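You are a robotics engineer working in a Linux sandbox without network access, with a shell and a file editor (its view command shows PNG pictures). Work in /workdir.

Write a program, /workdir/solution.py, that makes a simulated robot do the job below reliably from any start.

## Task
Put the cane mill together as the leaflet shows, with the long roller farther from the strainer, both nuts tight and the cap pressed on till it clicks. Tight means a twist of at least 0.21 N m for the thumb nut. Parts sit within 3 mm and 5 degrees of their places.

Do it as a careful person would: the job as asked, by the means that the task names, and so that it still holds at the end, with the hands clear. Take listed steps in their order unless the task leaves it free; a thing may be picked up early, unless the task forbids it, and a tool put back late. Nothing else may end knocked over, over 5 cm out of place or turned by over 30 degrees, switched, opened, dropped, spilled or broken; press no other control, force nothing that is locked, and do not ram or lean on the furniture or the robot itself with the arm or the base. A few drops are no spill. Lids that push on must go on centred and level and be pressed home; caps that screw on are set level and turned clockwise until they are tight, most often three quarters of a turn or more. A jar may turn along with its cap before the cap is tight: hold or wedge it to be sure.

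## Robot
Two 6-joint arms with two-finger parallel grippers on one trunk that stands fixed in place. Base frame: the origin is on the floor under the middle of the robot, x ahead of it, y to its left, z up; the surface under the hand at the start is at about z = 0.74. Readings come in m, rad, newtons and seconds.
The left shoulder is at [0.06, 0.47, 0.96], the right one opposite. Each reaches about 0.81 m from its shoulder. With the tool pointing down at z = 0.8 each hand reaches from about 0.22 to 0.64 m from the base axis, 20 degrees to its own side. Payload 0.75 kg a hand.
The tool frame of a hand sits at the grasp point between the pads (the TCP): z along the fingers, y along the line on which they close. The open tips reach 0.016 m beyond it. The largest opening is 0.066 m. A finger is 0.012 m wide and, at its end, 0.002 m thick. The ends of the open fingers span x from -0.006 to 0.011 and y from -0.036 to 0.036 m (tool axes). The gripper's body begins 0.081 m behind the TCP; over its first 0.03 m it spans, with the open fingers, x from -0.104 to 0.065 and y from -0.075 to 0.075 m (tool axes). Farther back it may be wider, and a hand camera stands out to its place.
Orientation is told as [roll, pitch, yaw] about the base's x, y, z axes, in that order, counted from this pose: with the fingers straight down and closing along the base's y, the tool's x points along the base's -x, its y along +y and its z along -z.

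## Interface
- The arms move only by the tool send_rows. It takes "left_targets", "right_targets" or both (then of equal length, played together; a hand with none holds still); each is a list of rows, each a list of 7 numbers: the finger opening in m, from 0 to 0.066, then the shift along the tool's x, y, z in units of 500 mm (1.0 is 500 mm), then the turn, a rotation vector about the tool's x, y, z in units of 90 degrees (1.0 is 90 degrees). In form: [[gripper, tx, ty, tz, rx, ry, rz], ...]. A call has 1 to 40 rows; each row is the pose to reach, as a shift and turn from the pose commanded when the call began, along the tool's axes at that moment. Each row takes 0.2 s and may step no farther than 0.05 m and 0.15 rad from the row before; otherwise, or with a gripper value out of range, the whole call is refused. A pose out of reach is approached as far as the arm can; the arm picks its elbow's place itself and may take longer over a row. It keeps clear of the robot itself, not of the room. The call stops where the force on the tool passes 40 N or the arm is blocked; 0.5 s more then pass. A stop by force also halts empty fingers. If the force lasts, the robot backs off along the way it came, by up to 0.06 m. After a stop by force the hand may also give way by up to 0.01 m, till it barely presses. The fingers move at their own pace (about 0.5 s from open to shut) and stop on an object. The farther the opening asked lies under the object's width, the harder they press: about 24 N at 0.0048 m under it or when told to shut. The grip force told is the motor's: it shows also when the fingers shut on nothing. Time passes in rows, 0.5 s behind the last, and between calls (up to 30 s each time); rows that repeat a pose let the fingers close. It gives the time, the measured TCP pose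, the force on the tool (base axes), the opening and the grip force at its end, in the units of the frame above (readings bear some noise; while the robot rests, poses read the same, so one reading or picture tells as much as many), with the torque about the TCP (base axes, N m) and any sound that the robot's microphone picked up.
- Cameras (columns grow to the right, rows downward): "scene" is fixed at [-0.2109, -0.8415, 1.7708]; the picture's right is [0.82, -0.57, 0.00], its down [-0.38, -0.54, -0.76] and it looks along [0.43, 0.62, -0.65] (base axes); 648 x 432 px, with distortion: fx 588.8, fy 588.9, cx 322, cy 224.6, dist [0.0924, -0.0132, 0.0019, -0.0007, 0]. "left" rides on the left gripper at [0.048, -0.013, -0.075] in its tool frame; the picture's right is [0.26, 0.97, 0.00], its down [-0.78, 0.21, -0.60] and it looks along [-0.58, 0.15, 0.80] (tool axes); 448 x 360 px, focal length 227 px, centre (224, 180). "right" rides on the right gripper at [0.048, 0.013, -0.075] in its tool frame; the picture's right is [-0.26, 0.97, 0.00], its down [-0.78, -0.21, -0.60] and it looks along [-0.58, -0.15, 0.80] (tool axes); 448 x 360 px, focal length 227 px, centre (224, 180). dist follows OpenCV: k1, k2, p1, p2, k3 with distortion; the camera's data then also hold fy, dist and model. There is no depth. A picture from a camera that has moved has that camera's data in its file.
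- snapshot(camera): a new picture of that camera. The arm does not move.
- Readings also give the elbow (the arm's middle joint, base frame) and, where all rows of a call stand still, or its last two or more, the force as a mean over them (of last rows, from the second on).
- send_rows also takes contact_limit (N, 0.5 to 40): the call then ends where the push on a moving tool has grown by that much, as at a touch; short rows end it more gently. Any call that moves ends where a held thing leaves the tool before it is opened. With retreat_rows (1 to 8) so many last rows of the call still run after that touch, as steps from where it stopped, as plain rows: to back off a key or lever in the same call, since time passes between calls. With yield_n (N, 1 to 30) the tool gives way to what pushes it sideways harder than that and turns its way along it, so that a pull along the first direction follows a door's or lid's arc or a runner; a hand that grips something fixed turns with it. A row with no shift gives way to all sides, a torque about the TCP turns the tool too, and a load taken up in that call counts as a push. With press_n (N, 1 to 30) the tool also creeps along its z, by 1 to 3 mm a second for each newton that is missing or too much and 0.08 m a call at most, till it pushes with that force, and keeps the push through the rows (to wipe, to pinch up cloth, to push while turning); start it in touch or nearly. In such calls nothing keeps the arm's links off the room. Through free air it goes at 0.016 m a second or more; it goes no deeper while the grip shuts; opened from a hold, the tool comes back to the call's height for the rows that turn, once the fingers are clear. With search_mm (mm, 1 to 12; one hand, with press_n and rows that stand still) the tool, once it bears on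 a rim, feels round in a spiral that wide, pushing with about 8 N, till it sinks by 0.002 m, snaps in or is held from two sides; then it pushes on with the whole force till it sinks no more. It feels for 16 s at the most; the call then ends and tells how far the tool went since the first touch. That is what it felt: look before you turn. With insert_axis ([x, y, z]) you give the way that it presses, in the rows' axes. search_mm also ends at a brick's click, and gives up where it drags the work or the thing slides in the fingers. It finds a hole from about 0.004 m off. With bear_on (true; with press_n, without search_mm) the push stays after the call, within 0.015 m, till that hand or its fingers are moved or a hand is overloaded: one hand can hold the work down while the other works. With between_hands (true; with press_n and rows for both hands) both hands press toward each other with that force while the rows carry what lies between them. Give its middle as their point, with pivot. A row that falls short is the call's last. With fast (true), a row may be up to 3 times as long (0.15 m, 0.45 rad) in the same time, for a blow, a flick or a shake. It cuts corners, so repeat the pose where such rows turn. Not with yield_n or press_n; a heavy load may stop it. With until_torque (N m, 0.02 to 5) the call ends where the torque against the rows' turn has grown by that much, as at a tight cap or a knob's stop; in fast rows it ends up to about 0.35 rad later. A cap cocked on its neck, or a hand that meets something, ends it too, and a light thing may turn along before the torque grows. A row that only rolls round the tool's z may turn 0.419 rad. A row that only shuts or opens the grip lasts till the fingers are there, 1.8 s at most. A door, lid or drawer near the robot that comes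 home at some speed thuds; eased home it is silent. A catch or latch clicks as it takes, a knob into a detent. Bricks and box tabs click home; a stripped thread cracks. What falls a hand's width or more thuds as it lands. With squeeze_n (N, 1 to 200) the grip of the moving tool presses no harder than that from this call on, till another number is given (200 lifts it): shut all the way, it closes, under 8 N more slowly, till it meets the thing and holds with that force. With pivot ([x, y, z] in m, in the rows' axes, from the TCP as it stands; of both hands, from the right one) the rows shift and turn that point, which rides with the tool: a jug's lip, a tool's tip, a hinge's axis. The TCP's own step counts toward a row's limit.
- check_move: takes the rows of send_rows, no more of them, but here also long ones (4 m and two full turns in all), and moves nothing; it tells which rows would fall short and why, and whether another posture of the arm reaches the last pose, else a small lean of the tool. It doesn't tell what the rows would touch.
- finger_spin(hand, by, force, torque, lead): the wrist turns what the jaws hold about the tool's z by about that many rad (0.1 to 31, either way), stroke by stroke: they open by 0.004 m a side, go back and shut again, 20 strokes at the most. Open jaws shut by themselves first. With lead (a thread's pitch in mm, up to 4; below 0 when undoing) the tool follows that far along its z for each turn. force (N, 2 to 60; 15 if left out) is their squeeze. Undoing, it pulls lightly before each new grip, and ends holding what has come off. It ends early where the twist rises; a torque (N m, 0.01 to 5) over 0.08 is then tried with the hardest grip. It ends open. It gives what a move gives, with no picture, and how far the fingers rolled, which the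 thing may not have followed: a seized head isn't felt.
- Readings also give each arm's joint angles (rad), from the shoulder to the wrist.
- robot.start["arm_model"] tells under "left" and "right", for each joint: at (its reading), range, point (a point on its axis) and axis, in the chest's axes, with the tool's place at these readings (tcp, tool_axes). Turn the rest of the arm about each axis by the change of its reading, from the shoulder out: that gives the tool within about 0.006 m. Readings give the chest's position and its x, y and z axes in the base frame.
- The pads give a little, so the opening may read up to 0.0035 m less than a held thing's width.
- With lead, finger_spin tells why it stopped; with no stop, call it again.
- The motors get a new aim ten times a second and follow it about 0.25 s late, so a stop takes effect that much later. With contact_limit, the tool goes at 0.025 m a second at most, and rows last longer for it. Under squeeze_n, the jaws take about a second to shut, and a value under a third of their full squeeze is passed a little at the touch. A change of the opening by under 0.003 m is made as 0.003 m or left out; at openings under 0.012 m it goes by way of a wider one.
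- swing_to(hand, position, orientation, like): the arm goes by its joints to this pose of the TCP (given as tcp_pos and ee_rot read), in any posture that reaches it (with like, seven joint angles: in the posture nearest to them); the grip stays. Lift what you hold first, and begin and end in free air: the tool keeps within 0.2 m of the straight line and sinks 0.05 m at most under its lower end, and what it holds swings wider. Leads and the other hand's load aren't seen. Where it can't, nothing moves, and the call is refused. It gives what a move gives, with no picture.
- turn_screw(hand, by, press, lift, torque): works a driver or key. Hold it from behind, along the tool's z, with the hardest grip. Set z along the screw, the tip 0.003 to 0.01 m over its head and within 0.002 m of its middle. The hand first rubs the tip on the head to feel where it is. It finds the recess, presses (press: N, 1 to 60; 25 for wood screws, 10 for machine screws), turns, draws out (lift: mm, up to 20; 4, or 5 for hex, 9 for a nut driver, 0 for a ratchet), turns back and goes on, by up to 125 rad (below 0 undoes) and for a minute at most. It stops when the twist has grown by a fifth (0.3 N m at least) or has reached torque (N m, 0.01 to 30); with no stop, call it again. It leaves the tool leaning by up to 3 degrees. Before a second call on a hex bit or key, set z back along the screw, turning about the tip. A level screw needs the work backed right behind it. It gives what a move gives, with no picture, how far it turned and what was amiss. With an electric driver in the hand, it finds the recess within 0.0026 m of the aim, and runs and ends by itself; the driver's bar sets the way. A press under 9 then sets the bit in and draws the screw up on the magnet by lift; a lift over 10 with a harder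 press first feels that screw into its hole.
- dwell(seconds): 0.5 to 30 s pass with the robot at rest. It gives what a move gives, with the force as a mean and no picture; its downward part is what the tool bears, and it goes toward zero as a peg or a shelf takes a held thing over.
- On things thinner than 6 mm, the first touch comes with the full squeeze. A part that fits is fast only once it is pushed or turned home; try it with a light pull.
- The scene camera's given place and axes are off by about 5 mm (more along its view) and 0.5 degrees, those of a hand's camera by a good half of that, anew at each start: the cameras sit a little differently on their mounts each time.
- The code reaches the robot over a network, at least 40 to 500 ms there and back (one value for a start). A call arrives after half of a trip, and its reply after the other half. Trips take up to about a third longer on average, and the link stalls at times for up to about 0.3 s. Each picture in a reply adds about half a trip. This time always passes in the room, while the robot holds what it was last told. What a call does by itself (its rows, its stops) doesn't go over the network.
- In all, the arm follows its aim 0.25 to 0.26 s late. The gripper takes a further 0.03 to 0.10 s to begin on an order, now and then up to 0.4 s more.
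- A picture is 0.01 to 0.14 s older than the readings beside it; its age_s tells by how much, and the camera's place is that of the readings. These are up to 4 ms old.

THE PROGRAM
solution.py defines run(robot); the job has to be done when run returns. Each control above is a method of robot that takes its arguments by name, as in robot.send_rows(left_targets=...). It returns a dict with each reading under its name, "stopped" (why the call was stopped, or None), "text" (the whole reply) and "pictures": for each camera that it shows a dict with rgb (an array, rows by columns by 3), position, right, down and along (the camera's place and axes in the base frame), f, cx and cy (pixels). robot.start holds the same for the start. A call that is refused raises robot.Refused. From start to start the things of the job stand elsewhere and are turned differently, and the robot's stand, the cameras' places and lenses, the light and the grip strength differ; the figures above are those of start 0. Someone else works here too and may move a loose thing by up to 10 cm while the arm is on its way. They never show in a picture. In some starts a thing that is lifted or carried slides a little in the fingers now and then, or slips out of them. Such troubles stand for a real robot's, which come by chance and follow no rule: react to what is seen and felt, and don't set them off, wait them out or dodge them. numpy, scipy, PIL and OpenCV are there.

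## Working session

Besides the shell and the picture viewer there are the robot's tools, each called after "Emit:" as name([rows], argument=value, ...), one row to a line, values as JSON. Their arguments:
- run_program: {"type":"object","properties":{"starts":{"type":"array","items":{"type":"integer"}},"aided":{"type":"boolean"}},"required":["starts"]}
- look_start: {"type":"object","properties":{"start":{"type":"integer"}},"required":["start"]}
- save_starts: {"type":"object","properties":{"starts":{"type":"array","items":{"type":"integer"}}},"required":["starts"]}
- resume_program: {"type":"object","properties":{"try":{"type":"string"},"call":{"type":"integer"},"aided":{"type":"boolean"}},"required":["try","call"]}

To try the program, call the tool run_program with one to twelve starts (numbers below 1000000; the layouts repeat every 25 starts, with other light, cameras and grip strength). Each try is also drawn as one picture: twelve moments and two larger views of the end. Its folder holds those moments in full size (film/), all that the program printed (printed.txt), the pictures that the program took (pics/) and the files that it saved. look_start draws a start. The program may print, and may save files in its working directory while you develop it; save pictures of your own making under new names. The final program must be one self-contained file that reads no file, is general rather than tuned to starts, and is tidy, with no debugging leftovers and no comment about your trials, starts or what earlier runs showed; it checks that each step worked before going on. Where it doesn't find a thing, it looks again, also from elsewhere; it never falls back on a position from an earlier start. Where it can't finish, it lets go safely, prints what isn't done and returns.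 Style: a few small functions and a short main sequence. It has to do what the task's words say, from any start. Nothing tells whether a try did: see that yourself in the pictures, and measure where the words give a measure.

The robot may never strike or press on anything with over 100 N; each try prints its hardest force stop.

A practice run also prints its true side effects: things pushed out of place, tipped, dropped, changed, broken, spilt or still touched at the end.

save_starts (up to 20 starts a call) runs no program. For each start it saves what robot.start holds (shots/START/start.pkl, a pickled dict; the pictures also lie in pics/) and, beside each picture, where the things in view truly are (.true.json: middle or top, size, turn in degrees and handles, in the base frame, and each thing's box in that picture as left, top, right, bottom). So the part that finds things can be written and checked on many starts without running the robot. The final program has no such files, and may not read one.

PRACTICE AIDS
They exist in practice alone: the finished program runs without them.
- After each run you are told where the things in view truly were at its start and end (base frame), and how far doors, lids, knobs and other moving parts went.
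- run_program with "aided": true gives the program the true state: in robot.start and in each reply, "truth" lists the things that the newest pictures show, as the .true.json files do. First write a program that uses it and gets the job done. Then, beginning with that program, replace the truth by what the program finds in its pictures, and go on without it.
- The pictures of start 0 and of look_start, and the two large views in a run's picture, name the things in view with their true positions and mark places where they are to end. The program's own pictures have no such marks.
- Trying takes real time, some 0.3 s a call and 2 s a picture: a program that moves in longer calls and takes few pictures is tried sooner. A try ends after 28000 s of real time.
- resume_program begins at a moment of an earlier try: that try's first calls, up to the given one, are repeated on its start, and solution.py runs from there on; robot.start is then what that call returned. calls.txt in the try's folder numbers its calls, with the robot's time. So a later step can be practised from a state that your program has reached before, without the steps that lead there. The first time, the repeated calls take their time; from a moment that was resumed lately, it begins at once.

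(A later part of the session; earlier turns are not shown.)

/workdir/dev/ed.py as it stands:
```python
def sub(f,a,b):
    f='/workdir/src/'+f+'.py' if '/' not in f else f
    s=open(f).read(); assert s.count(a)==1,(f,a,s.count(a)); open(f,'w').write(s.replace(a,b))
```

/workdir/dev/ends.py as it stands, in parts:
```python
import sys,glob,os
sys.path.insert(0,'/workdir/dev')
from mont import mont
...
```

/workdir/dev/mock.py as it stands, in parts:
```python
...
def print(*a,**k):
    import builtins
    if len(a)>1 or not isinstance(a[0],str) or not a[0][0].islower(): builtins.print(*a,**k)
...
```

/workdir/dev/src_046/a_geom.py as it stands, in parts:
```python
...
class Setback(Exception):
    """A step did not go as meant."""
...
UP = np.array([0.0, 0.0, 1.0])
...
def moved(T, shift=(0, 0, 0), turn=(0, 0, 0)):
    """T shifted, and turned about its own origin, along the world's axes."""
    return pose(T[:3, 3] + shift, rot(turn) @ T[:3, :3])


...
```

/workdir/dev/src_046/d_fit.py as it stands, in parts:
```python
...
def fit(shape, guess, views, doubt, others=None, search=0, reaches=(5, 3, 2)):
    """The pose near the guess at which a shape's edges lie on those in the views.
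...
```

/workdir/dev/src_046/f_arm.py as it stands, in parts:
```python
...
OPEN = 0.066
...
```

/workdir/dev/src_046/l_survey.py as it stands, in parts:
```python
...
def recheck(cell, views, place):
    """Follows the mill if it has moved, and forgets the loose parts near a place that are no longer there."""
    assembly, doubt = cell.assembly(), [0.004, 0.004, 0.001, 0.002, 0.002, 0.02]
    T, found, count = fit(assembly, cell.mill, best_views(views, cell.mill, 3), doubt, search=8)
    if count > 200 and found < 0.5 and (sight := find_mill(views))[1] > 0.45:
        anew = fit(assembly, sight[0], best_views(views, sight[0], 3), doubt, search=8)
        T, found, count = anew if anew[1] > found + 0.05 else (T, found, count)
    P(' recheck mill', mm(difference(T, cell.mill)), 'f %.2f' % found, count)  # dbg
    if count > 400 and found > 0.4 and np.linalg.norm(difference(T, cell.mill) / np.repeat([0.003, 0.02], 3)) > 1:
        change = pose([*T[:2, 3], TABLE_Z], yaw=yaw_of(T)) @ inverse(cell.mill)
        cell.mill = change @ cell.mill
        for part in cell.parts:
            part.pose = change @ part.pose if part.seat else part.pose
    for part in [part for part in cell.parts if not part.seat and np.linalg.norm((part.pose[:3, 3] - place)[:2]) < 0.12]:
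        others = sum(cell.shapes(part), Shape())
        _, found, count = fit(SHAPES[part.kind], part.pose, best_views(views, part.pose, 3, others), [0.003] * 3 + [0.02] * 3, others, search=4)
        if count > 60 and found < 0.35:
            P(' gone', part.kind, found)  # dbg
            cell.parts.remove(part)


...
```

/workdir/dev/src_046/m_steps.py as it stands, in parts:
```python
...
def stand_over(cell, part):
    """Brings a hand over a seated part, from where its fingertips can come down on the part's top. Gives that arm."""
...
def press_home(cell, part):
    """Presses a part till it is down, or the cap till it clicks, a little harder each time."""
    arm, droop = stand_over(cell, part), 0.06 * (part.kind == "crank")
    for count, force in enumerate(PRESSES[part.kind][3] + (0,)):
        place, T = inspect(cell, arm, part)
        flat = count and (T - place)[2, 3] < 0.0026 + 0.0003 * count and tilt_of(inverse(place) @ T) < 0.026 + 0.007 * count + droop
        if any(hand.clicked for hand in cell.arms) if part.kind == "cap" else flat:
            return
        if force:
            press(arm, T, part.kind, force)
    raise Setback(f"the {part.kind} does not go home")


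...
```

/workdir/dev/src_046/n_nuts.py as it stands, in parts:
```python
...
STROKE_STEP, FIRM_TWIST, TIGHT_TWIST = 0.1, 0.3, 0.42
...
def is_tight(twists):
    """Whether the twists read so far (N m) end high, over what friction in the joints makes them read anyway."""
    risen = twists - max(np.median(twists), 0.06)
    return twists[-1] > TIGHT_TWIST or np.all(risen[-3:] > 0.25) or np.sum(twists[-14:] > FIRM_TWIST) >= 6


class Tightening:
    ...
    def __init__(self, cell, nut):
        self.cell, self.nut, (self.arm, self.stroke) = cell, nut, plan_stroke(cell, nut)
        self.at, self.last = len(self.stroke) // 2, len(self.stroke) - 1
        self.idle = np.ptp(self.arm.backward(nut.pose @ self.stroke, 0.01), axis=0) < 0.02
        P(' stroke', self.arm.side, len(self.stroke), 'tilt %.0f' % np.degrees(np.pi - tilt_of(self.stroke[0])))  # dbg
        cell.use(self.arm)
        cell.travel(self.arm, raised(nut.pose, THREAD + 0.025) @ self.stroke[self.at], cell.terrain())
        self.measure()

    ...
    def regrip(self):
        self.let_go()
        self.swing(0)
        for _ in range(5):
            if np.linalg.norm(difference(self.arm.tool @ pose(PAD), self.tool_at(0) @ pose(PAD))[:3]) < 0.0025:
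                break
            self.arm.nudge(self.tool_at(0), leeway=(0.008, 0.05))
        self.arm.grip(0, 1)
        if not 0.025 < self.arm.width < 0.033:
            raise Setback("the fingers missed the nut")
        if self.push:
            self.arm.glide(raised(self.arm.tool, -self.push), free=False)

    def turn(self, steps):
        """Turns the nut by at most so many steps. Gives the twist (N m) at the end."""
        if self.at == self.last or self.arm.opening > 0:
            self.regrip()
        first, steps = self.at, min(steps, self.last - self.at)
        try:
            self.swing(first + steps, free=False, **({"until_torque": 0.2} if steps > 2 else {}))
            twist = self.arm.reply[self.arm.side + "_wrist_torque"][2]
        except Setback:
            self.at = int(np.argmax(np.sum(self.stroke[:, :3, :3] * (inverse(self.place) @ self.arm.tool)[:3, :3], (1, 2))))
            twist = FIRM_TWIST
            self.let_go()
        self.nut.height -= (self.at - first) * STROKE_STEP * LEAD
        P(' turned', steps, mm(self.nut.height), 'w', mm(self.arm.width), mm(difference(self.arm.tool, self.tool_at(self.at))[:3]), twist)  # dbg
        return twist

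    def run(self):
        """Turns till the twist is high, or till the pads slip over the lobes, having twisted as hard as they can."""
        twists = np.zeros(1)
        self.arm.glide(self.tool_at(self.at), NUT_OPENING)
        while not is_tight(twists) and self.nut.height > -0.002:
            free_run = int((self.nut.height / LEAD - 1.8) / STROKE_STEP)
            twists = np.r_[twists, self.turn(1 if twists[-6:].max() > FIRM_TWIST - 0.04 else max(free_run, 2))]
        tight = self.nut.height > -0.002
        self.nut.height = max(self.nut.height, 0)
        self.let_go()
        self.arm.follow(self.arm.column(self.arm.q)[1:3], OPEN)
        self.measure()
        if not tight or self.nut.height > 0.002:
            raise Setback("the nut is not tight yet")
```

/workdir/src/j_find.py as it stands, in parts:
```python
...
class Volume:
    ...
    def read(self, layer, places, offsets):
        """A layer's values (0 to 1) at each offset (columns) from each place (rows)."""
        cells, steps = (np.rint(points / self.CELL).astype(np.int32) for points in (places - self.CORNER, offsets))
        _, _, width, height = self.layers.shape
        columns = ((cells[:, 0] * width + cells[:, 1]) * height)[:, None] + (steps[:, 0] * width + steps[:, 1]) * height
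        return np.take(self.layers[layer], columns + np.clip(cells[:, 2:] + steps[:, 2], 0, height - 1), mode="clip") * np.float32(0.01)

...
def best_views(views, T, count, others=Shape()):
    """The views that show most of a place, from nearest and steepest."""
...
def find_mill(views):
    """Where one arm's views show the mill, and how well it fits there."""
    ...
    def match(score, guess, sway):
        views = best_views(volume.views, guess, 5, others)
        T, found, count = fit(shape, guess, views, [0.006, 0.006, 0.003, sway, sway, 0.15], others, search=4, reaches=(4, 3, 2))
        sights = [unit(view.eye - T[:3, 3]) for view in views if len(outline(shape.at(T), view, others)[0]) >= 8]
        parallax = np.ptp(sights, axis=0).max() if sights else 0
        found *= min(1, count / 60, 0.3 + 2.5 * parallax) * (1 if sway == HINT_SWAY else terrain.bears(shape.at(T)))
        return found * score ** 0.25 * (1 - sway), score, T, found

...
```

View /workdir/v/a.png

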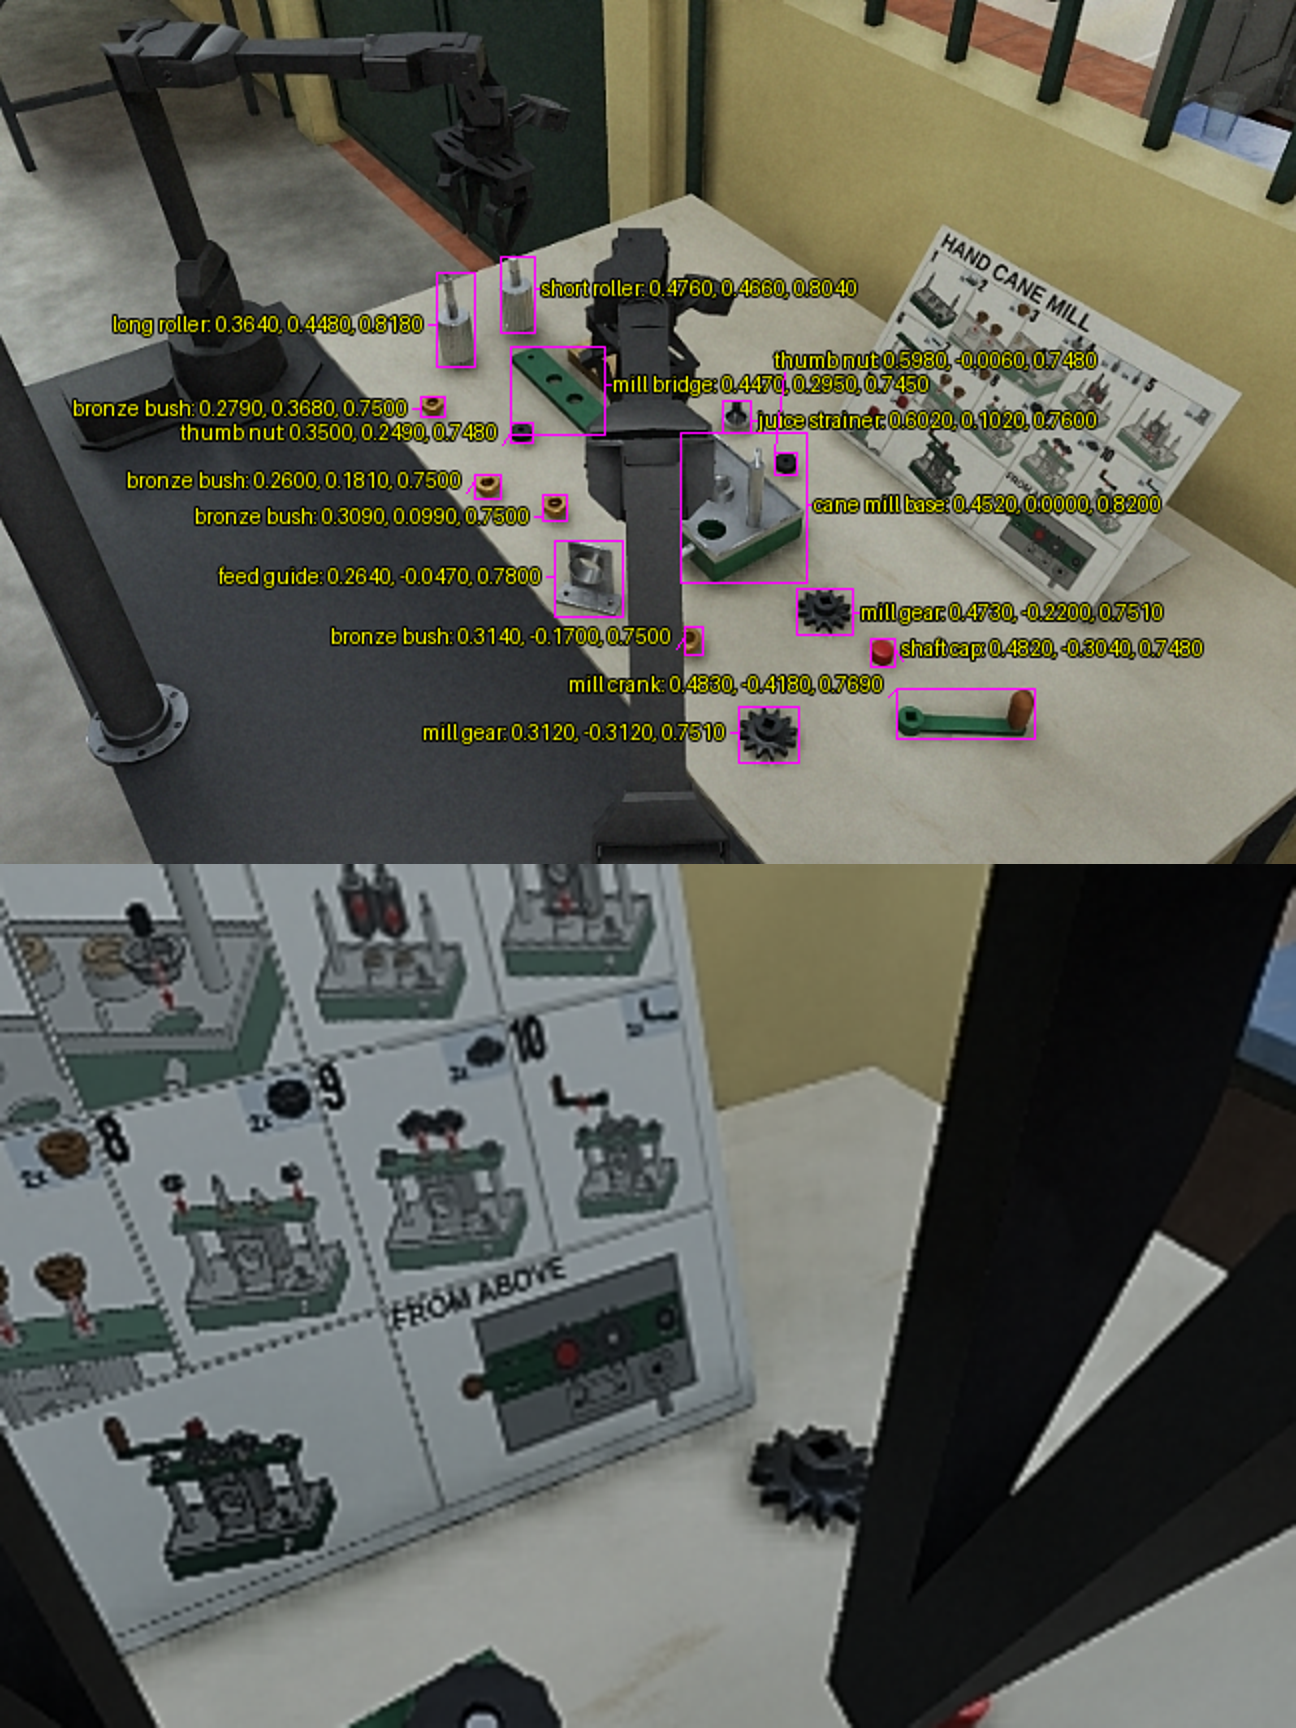

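```bash
cd /workdir && grep "STOPPED.*force on" runs/04[2-5]_*/dbg.txt | sed 's/(the readings.*//; s/the force on the tool passed its limit//' | cut -c6-110 | grep -v "start125\|start168" | head -20; cat > /tmp/e3.py <<'EOF'
import sys; sys.path.insert(0,'/workdir/dev')
from ed import sub
sub('l_survey','''    if count > 200 and found < 0.5 and (sight := find_mill(views))[1] > 0.45:
        anew = fit(assembly, sight[0], best_views(views, sight[0], 3), doubt, search=8)
        T, found, count = anew if anew[1] > found + 0.05 else (T, found, count)
''','''    if count > 200 and found < 0.5:
        guesses = [moved(cell.mill, turn=yaw * UP) for yaw in np.arange(-0.24, 0.25, 0.06)] + [find_mill(views)[0]]
        anew = max((fit(assembly, guess, best_views(views, guess, 3), [0.012, 0.012, 0.001, 0.002, 0.002, 0.04], search=22, reaches=(8, 6, 4, 2))
                    for guess in guesses), key=lambda result: result[1])
        T, found, count = anew if anew[1] > found + 0.05 else (T, found, count)
''')
sub('n_nuts','''        self.at, self.last = len(self.stroke) // 2, len(self.stroke) - 1
''','''        self.at, self.last, self.narrowest, self.slips = len(self.stroke) // 2, len(self.stroke) - 1, OPEN, 0
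''')
sub('n_nuts','''            raise Setback("the fingers missed the nut")
''','''            raise Setback("the fingers missed the nut")
        self.narrowest = OPEN
''')
sub('n_nuts','''            twist = self.arm.reply[self.arm.side + "_wrist_torque"][2]
''','''            twist = self.arm.reply[self.arm.side + "_wrist_torque"][2]
            self.count_slips()
''')
sub('n_nuts','''    def turn(self, steps):
''','''    def count_slips(self):
        """A nut that is down and stands still spreads the fingers, as its lobes pass between the pads."""
        spread = self.arm.width > self.narrowest + 0.001 and self.nut.height < 0.0005
        self.slips, self.narrowest = self.slips + spread, self.arm.width if spread else min(self.narrowest, self.arm.width)

    def turn(self, steps):
''')
sub('n_nuts','''        while not is_tight(twists) and self.nut.height > -0.002:
''','''        while not is_tight(twists) and self.slips < 3 and self.nut.height > -0.002:
''')
sub('n_nuts','''np.sum(twists[-14:] > FIRM_TWIST) >= 6''','''np.sum(twists[-24:] > FIRM_TWIST) >= 5''')
sub('m_steps','''    arm, droop = stand_over(cell, part), 0.06 * (part.kind == "crank")
''','''    arm, droop = stand_over(cell, part), 0.06 * (part.kind == "crank")
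    leeway = 0.0014 + 0.0004 * bool(part.seat.shaft) + 0.012 * droop
''')
sub('m_steps','''(T - place)[2, 3] < 0.0026 + 0.0003 * count and''','''(T - place)[2, 3] < leeway + 0.00035 * count and''')
EOF
python /tmp/e3.py; cat > dev/t30.py <<'EOF'
import glob,re,sys
for f in sorted(glob.glob(f'/workdir/runs/{sys.argv[1]}_*/dbg.txt')):
    seq=[]
    for l in open(f).read().split('\n')+['0 stroke']:
        if ' stroke' in l:
            s=[x for x in seq if x[0]<=2 and x[1]<1]
            if len(s)>16: print(f.split('/')[-2][9:],head,' '.join('%s%d/%d'%('|'*(b[4]-a[4]>2),round(100*b[3]),round(10*b[2])-270) for a,b in zip(s[-17:],s[-16:])))
            seq=[]; head=l.split()[-1]
        m=re.match(r'(\d+)\s+turned (\d+) (\S+) w (\S+) \[.*\] (\S+)',l)
        if m: seq.append((int(m[2]),float(m[3]),float(m[4]),float(m[5]),int(m[1])))
EOF
python dev/t30.py '04[2-5]'
```

```text
043_start120/dbg.txt:456 STOPPED stopped in row 1 (left hand):  at 55 N 
044_start138/dbg.txt:142 STOPPED stopped in row 21 (left hand):  at 44 N 
100 0 6/28 3/28 14/28 33/28 29/30 11/28 4/18 15/9 19/7 34/9 35/11 26/9 13/-5 25/-16 33/-22 43/-24
110 0 3/8 9/8 5/8 6/8 4/8 9/8 5/8 0/8 6/8 5/8 8/8 7/8 7/8 21/8 36/8 45/8
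121 0 2/5 3/5 5/5 4/5 5/5 2/5 7/5 3/5 3/5 3/5 5/5 8/5 4/5 15/5 38/5 45/5
122 0 7/7 6/7 6/7 4/7 7/7 22/7 31/9 33/12 29/16 3/-11 9/-29 20/-39 30/147 |34/8 42/8 49/9
123 0 7/8 2/8 4/8 5/8 8/8 7/8 6/8 7/8 6/8 7/8 4/8 4/8 10/7 32/7 39/7 48/7
124 45 24/24 30/30 21/27 21/22 8/16 36/8 41/16 10/22 35/27 25/30 |28/30 22/27 16/19 28/11 29/11 44/16
104 0 3/24 12/24 5/24 7/24 5/24 5/24 4/24 19/24 41/24 42/27 30/27 5/17 16/10 26/6 35/6 45/6
118 45 22/28 13/25 8/17 28/9 19/7 17/9 24/9 22/19 24/25 30/28 22/28 12/26 10/19 4/11 33/9 52/19
119 45 10/25 0/25 8/21 9/21 12/21 19/9 33/9 25/6 |28/21 32/25 34/28 27/28 16/25 7/18 29/9 43/9
130 15 5/27 8/27 3/27 7/27 0/27 4/27 3/27 3/27 18/27 27/27 23/27 17/24 1/16 20/7 38/7 48/7
134 15 11/27 8/27 6/27 6/27 3/27 6/27 5/27 5/27 19/27 23/30 5/24 22/7 |26/27 1/16 41/7 50/7
144 30 10/21 |11/29 10/29 15/29 10/29 3/29 7/29 6/29 12/29 30/29 24/28 16/21 16/11 36/7 38/7 45/9
149 45 12/7 11/7 3/7 -3/7 12/7 17/7 16/7 14/7 16/7 11/7 |31/7 29/7 30/7 40/7 29/7 50/9
151 45 8/29 5/29 7/29 13/29 9/29 14/29 30/29 26/26 23/21 15/11 26/8 |20/26 20/21 41/8 38/8 43/8
157 22 5/29 7/29 6/29 1/29 6/29 12/29 20/29 26/29 8/16 42/5 |27/29 18/22 3/16 19/5 42/5 52/9
158 0 3/28 3/28 6/28 3/28 5/28 1/28 1/28 5/28 19/28 31/28 22/28 20/24 3/13 17/9 40/9 |43/11
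160 15 7/6 8/6 |7/26 7/26 4/26 7/26 6/26 5/26 6/26 19/26 40/26 37/28 22/26 -3/16 13/8 44/6
164 22 0/29 5/29 3/29 5/29 24/29 28/29 9/26 8/20 13/11 34/8 |23/29 16/26 2/17 19/8 34/8 50/8
165 22 8/9 6/9 8/9 6/9 -2/9 3/9 3/9 7/9 7/9 26/9 37/7 |12/19 22/9 35/7 30/7 56/7
171 45 |11/8 11/8 13/8 5/7 5/7 -2/7 9/7 15/7 12/7 20/7 27/7 27/7 22/7 |28/5 36/7 53/8
171 0 7/7 5/7 6/5 4/5 5/5 6/5 5/5 9/5 3/5 6/5 4/5 3/5 9/5 30/5 40/7 46/7
```

```bash
cd /workdir && ls && ls src dev | head -120 && wc -l src/*.py && cat src/n_nuts.py
```

```text
build.py
d.sh
dev
lay.py
lay2.py
pics
plot.py
runs
shots
solution.py
src
start0
v
dev:
aid.py
aid_old.py
all.sh
an1.py
an2.py
an3.py
an4.py
an5.py
ba.py
cal.py
cal0.py
cal2.py
cal3.py
calib.pkl
calls.py
camtrue.pkl
cbase.py
cbase2.py
cell0.py
cell1.py
cfing.py
cfing2.py
cgrip.py
cgrip2.py
ck.py
close.py
close2.py
closeups.pkl
cmd.py
cparts.py
cparts2.py
e.py
ed.py
ends.py
extras.py
final_046.py
fine.py
fine2.py
fm.py
fm2.py
fr.py
gba.py
gba_state.pkl
goalside.py
layouts.py
lean1.py
lim.py
lying.py
med.pkl
mock.py
mont.py
parts.tpl
path.py
play.py
pp.pkl
pp_new.pkl
rec.py
resid.py
resume.txt
rp.py
seg.sh
show.py
slips.py
src.py
src_039
src_041
src_042
src_043
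src_044
src_045
src_046
src_old1
stiff.py
sv.py
t.py
t1.py
t10.py
t11.py
t12.py
t13.py
t14.py
t15.py
t16.py
t17.py
t18.py
t19.py
t2.py
t20.py
t21.py
t22.py
t23.py
t24.py
t25.py
t26.py
t27.py
t28.py
t29.py
t3.py
t30.py
t4.py
t5.py
t6.py
t7.py
t8.py
t9.py
theta.json
tilt.py
top.py
tpl.py
tplan.py
vw.py
world.py
worlds
x10.py
x11.py
x12.py
x13.py
x14.py
x15.py
   107 src/a_geom.py
    94 src/b_shape.py
    72 src/c_parts.py
   129 src/d_fit.py
   128 src/e_kin.py
   115 src/e_room.py
   272 src/f_arm.py
   223 src/g_plan.py
    70 src/h_calib.py
   173 src/i_cell.py
   188 src/j_find.py
   185 src/k_hold.py
   152 src/l_survey.py
   197 src/m_steps.py
   132 src/n_nuts.py
   154 src/o_main.py
  2391 total


# ---------------------------------------------------------------- turning the nuts down

LEAD, NUT_OPENING = 1.25 * MM / (2 * np.pi), 0.042
STROKE_STEP, FIRM_TWIST, TIGHT_TWIST = 0.1, 0.3, 0.42
STROKE_TILTS = (0, 15, 22, 30, 38, 45)


def longest_run(flags):
    bounds = np.flatnonzero(np.diff(np.r_[0, flags, 0])).reshape(-1, 2)
    return slice(*max(bounds, key=np.diff, default=(0, 0)))


def plan_stroke(cell, nut):
    """The arm that can make the longest clockwise stroke round a nut, and its tool poses in the nut's frame."""
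    terrain, choices = cell.terrain(nut), []
    for arm, tilt in itertools.product(cell.arms, np.radians(STROKE_TILTS)):
        x, y, _ = arm.outward(nut.pose) @ nut.pose[:3, :3]
        pad, height = PAD * [tilt > 0, 1, 1], 0.0055 + 0.005 * (np.cos(tilt) + np.sin(tilt))
        tools = np.array([pose(height * UP - axes @ pad, axes) for axes in aimed(np.arctan2(y, x) - np.arange(-2.8, 2.8, STROKE_STEP), tilt)])
        sound = merits(arm, terrain, raised(nut.pose, 0.003) @ tools, NUT_OPENING, 0.01) > 0.15
        for bend, worth in ((0.62, 1), (0, 0.6)):
            stroke = tools[longest_run(sound & (arm.backward(nut.pose @ tools)[:, 2] > bend))]
            choices.append((worth * len(stroke) - 6 * tilt, arm, stroke))
    _, arm, stroke = max(choices, key=lambda choice: choice[0] if len(choice[2]) > 3 else -99)
    if len(stroke) <= 3:
        raise Setback("the nut is out of reach")
    return arm, stroke


def is_tight(twists):
    """Whether the twists read so far (N m) end high, over what friction in the joints makes them read anyway."""
    risen = twists - max(np.median(twists), 0.06)
    return twists[-1] > TIGHT_TWIST or np.all(risen[-3:] > 0.25) or np.sum(twists[-24:] > FIRM_TWIST) >= 5


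class Tightening:
    """Turns a nut down its post: in long strokes while it is high, then in short steps, reading the twist."""

    def __init__(self, cell, nut):
        self.cell, self.nut, (self.arm, self.stroke) = cell, nut, plan_stroke(cell, nut)
        self.at, self.last, self.narrowest, self.slips = len(self.stroke) // 2, len(self.stroke) - 1, OPEN, 0
        self.idle = np.ptp(self.arm.backward(nut.pose @ self.stroke, 0.01), axis=0) < 0.02
        P(' stroke', self.arm.side, len(self.stroke), 'tilt %.0f' % np.degrees(np.pi - tilt_of(self.stroke[0])))  # dbg
        cell.use(self.arm)
        cell.travel(self.arm, raised(nut.pose, THREAD + 0.025) @ self.stroke[self.at], cell.terrain())
        self.measure()

    def measure(self):
        """Looks at the nut. Its height is counted from the turns made, unless it is seen to be quite another."""
        nut, planned = self.nut, self.nut.pose
        self.place, T = inspect(self.cell, self.arm, nut)
        nut.pose, height = planned, (T - self.place)[2, 3] - 0.001
        if height > THREAD + 0.004:
            nut.pose, nut.seat = raised(planned, height), None
            raise Setback("the nut is not on its thread")
        if abs(height - nut.height) > 0.003:
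            nut.height = max(height, 0)

    @property
    def push(self):
        """How far the held nut is pushed down while its thread may have yet to catch."""
        return 0.004 * (self.arm.opening == 0 and self.nut.height > THREAD - 2 * np.pi * LEAD)

    def tool_at(self, index):
        return raised(self.place, max(self.nut.height, 0) - self.push) @ self.stroke[index]

    def swing(self, end, **options):
        """Goes along the stroke. Joints that have no part in it are eased, lest they creep."""
        arm, way = self.arm, 1 if end > self.at else -1
        path = [np.where(self.idle, arm.wanted, arm.readings_for(self.tool_at(index))) for index in range(self.at, end + way, way)[1:]]
        arm.heading, self.at = arm.heading * ~self.idle, end
        arm.follow(path, pace=0.95, **options)

    def let_go(self):
        if self.push and (self.arm.tool - self.tool_at(self.at))[2, 3] > self.push + 0.0025:
            self.arm.relax()
            self.arm.nudge(self.tool_at(self.at), free=False)
        self.arm.grip(NUT_OPENING, 1)
        self.arm.relax()

    def regrip(self):
        self.let_go()
        self.swing(0)
        for _ in range(5):
            if np.linalg.norm(difference(self.arm.tool @ pose(PAD), self.tool_at(0) @ pose(PAD))[:3]) < 0.0025:
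                break
            self.arm.nudge(self.tool_at(0), leeway=(0.008, 0.05))
        self.arm.grip(0, 1)
        if not 0.025 < self.arm.width < 0.033:
            raise Setback("the fingers missed the nut")
        self.narrowest = OPEN
        if self.push:
            self.arm.glide(raised(self.arm.tool, -self.push), free=False)

    def count_slips(self):
        """A nut that is down and stands still spreads the fingers, as its lobes pass between the pads."""
        spread = self.arm.width > self.narrowest + 0.001 and self.nut.height < 0.0005
        self.slips, self.narrowest = self.slips + spread, self.arm.width if spread else min(self.narrowest, self.arm.width)

    def turn(self, steps):
        """Turns the nut by at most so many steps. Gives the twist (N m) at the end."""
        if self.at == self.last or self.arm.opening > 0:
            self.regrip()
        first, steps = self.at, min(steps, self.last - self.at)
        try:
            self.swing(first + steps, free=False, **({"until_torque": 0.2} if steps > 2 else {}))
            twist = self.arm.reply[self.arm.side + "_wrist_torque"][2]
            self.count_slips()
        except Setback:
            self.at = int(np.argmax(np.sum(self.stroke[:, :3, :3] * (inverse(self.place) @ self.arm.tool)[:3, :3], (1, 2))))
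            twist = FIRM_TWIST
            self.let_go()
        self.nut.height -= (self.at - first) * STROKE_STEP * LEAD
        P(' turned', steps, mm(self.nut.height), 'w', mm(self.arm.width), mm(difference(self.arm.tool, self.tool_at(self.at))[:3]), twist)  # dbg
        return twist

    def run(self):
        """Turns till the twist is high, or till the pads slip over the lobes, having twisted as hard as they can."""
        twists = np.zeros(1)
        self.arm.glide(self.tool_at(self.at), NUT_OPENING)
        while not is_tight(twists) and self.slips < 3 and self.nut.height > -0.002:
            free_run = int((self.nut.height / LEAD - 1.8) / STROKE_STEP)
            twists = np.r_[twists, self.turn(1 if twists[-6:].max() > FIRM_TWIST - 0.04 else max(free_run, 2))]
        tight = self.nut.height > -0.002
        self.nut.height = max(self.nut.height, 0)
        self.let_go()
        self.arm.follow(self.arm.column(self.arm.q)[1:3], OPEN)
        self.measure()
        if not tight or self.nut.height > 0.002:
            raise Setback("the nut is not tight yet")
```

```bash
cd /workdir && diff -r dev/src_046 src
```

```text
diff -r dev/src_046/j_find.py src/j_find.py
72c72,73
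<         border = max(cv2.findContours(bare, cv2.RETR_EXTERNAL, cv2.CHAIN_APPROX_SIMPLE)[0], key=cv2.contourArea)
---
>         patches = sorted(cv2.findContours(bare, cv2.RETR_EXTERNAL, cv2.CHAIN_APPROX_SIMPLE)[0], key=cv2.contourArea)
>         border = np.concatenate([patch for patch in patches if cv2.contourArea(patch) >= 0.05 * cv2.contourArea(patches[-1])])
diff -r dev/src_046/l_survey.py src/l_survey.py
123,124c123,126
<     if count > 200 and found < 0.5 and (sight := find_mill(views))[1] > 0.45:
<         anew = fit(assembly, sight[0], best_views(views, sight[0], 3), doubt, search=8)
---
>     if count > 200 and found < 0.5:
>         guesses = [moved(cell.mill, turn=yaw * UP) for yaw in np.arange(-0.24, 0.25, 0.06)] + [find_mill(views)[0]]
>         anew = max((fit(assembly, guess, best_views(views, guess, 3), [0.012, 0.012, 0.001, 0.002, 0.002, 0.04], search=22, reaches=(8, 6, 4, 2))
>                     for guess in guesses), key=lambda result: result[1])
diff -r dev/src_046/m_steps.py src/m_steps.py
174a175
>     leeway = 0.0014 + 0.0004 * bool(part.seat.shaft) + 0.012 * droop
177c178
<         flat = count and (T - place)[2, 3] < 0.0026 + 0.0003 * count and tilt_of(inverse(place) @ T) < 0.026 + 0.007 * count + droop
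---
>         flat = count and (T - place)[2, 3] < leeway + 0.00035 * count and tilt_of(inverse(place) @ T) < 0.026 + 0.007 * count + droop
diff -r dev/src_046/n_nuts.py src/n_nuts.py
35c35
<     return twists[-1] > TIGHT_TWIST or np.all(risen[-3:] > 0.25) or np.sum(twists[-14:] > FIRM_TWIST) >= 6
---
>     return twists[-1] > TIGHT_TWIST or np.all(risen[-3:] > 0.25) or np.sum(twists[-24:] > FIRM_TWIST) >= 5
43c43
<         self.at, self.last = len(self.stroke) // 2, len(self.stroke) - 1
---
>         self.at, self.last, self.narrowest, self.slips = len(self.stroke) // 2, len(self.stroke) - 1, OPEN, 0
92a93
>         self.narrowest = OPEN
95a97,101
>     def count_slips(self):
>         """A nut that is down and stands still spreads the fingers, as its lobes pass between the pads."""
>         spread = self.arm.width > self.narrowest + 0.001 and self.nut.height < 0.0005
>         self.slips, self.narrowest = self.slips + spread, self.arm.width if spread else min(self.narrowest, self.arm.width)
> 
103a110
>             self.count_slips()
116c123
<         while not is_tight(twists) and self.nut.height > -0.002:
---
>         while not is_tight(twists) and self.slips < 3 and self.nut.height > -0.002:
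```

```bash
cd /workdir && cat dev/t30.py && python dev/t30.py 2>&1 | cut -c1-260 | head -70; cat dev/all.sh
```

```text
import glob,re,sys
for f in sorted(glob.glob(f'/workdir/runs/{sys.argv[1]}_*/dbg.txt')):
    seq=[]
    for l in open(f).read().split('\n')+['0 stroke']:
        if ' stroke' in l:
            s=[x for x in seq if x[0]<=2 and x[1]<1]
            if len(s)>16: print(f.split('/')[-2][9:],head,' '.join('%s%d/%d'%('|'*(b[4]-a[4]>2),round(100*b[3]),round(10*b[2])-270) for a,b in zip(s[-17:],s[-16:])))
            seq=[]; head=l.split()[-1]
        m=re.match(r'(\d+)\s+turned (\d+) (\S+) w (\S+) \[.*\] (\S+)',l)
        if m: seq.append((int(m[2]),float(m[3]),float(m[4]),float(m[5]),int(m[1])))
Traceback (most recent call last):
  File "/workdir/dev/t30.py", line 2, in <module>
    for f in sorted(glob.glob(f'/workdir/runs/{sys.argv[1]}_*/dbg.txt')):
                                               ~~~~~~~~^^^
IndexError: list index out of range
export OMP_NUM_THREADS=1 OPENBLAS_NUM_THREADS=1
cd /workdir; echo "$@" | tr ' ' '\n' | timeout 570 xargs -P2 -I{} sh -c 'python dev/mock.py {} > /tmp/out{}.txt 2>&1'
for s in "$@"; do cut -c1-170 /tmp/out$s.txt | sed 's/survey.*missing \[\]//; s/calls.*cpu/cpu/'; done
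```

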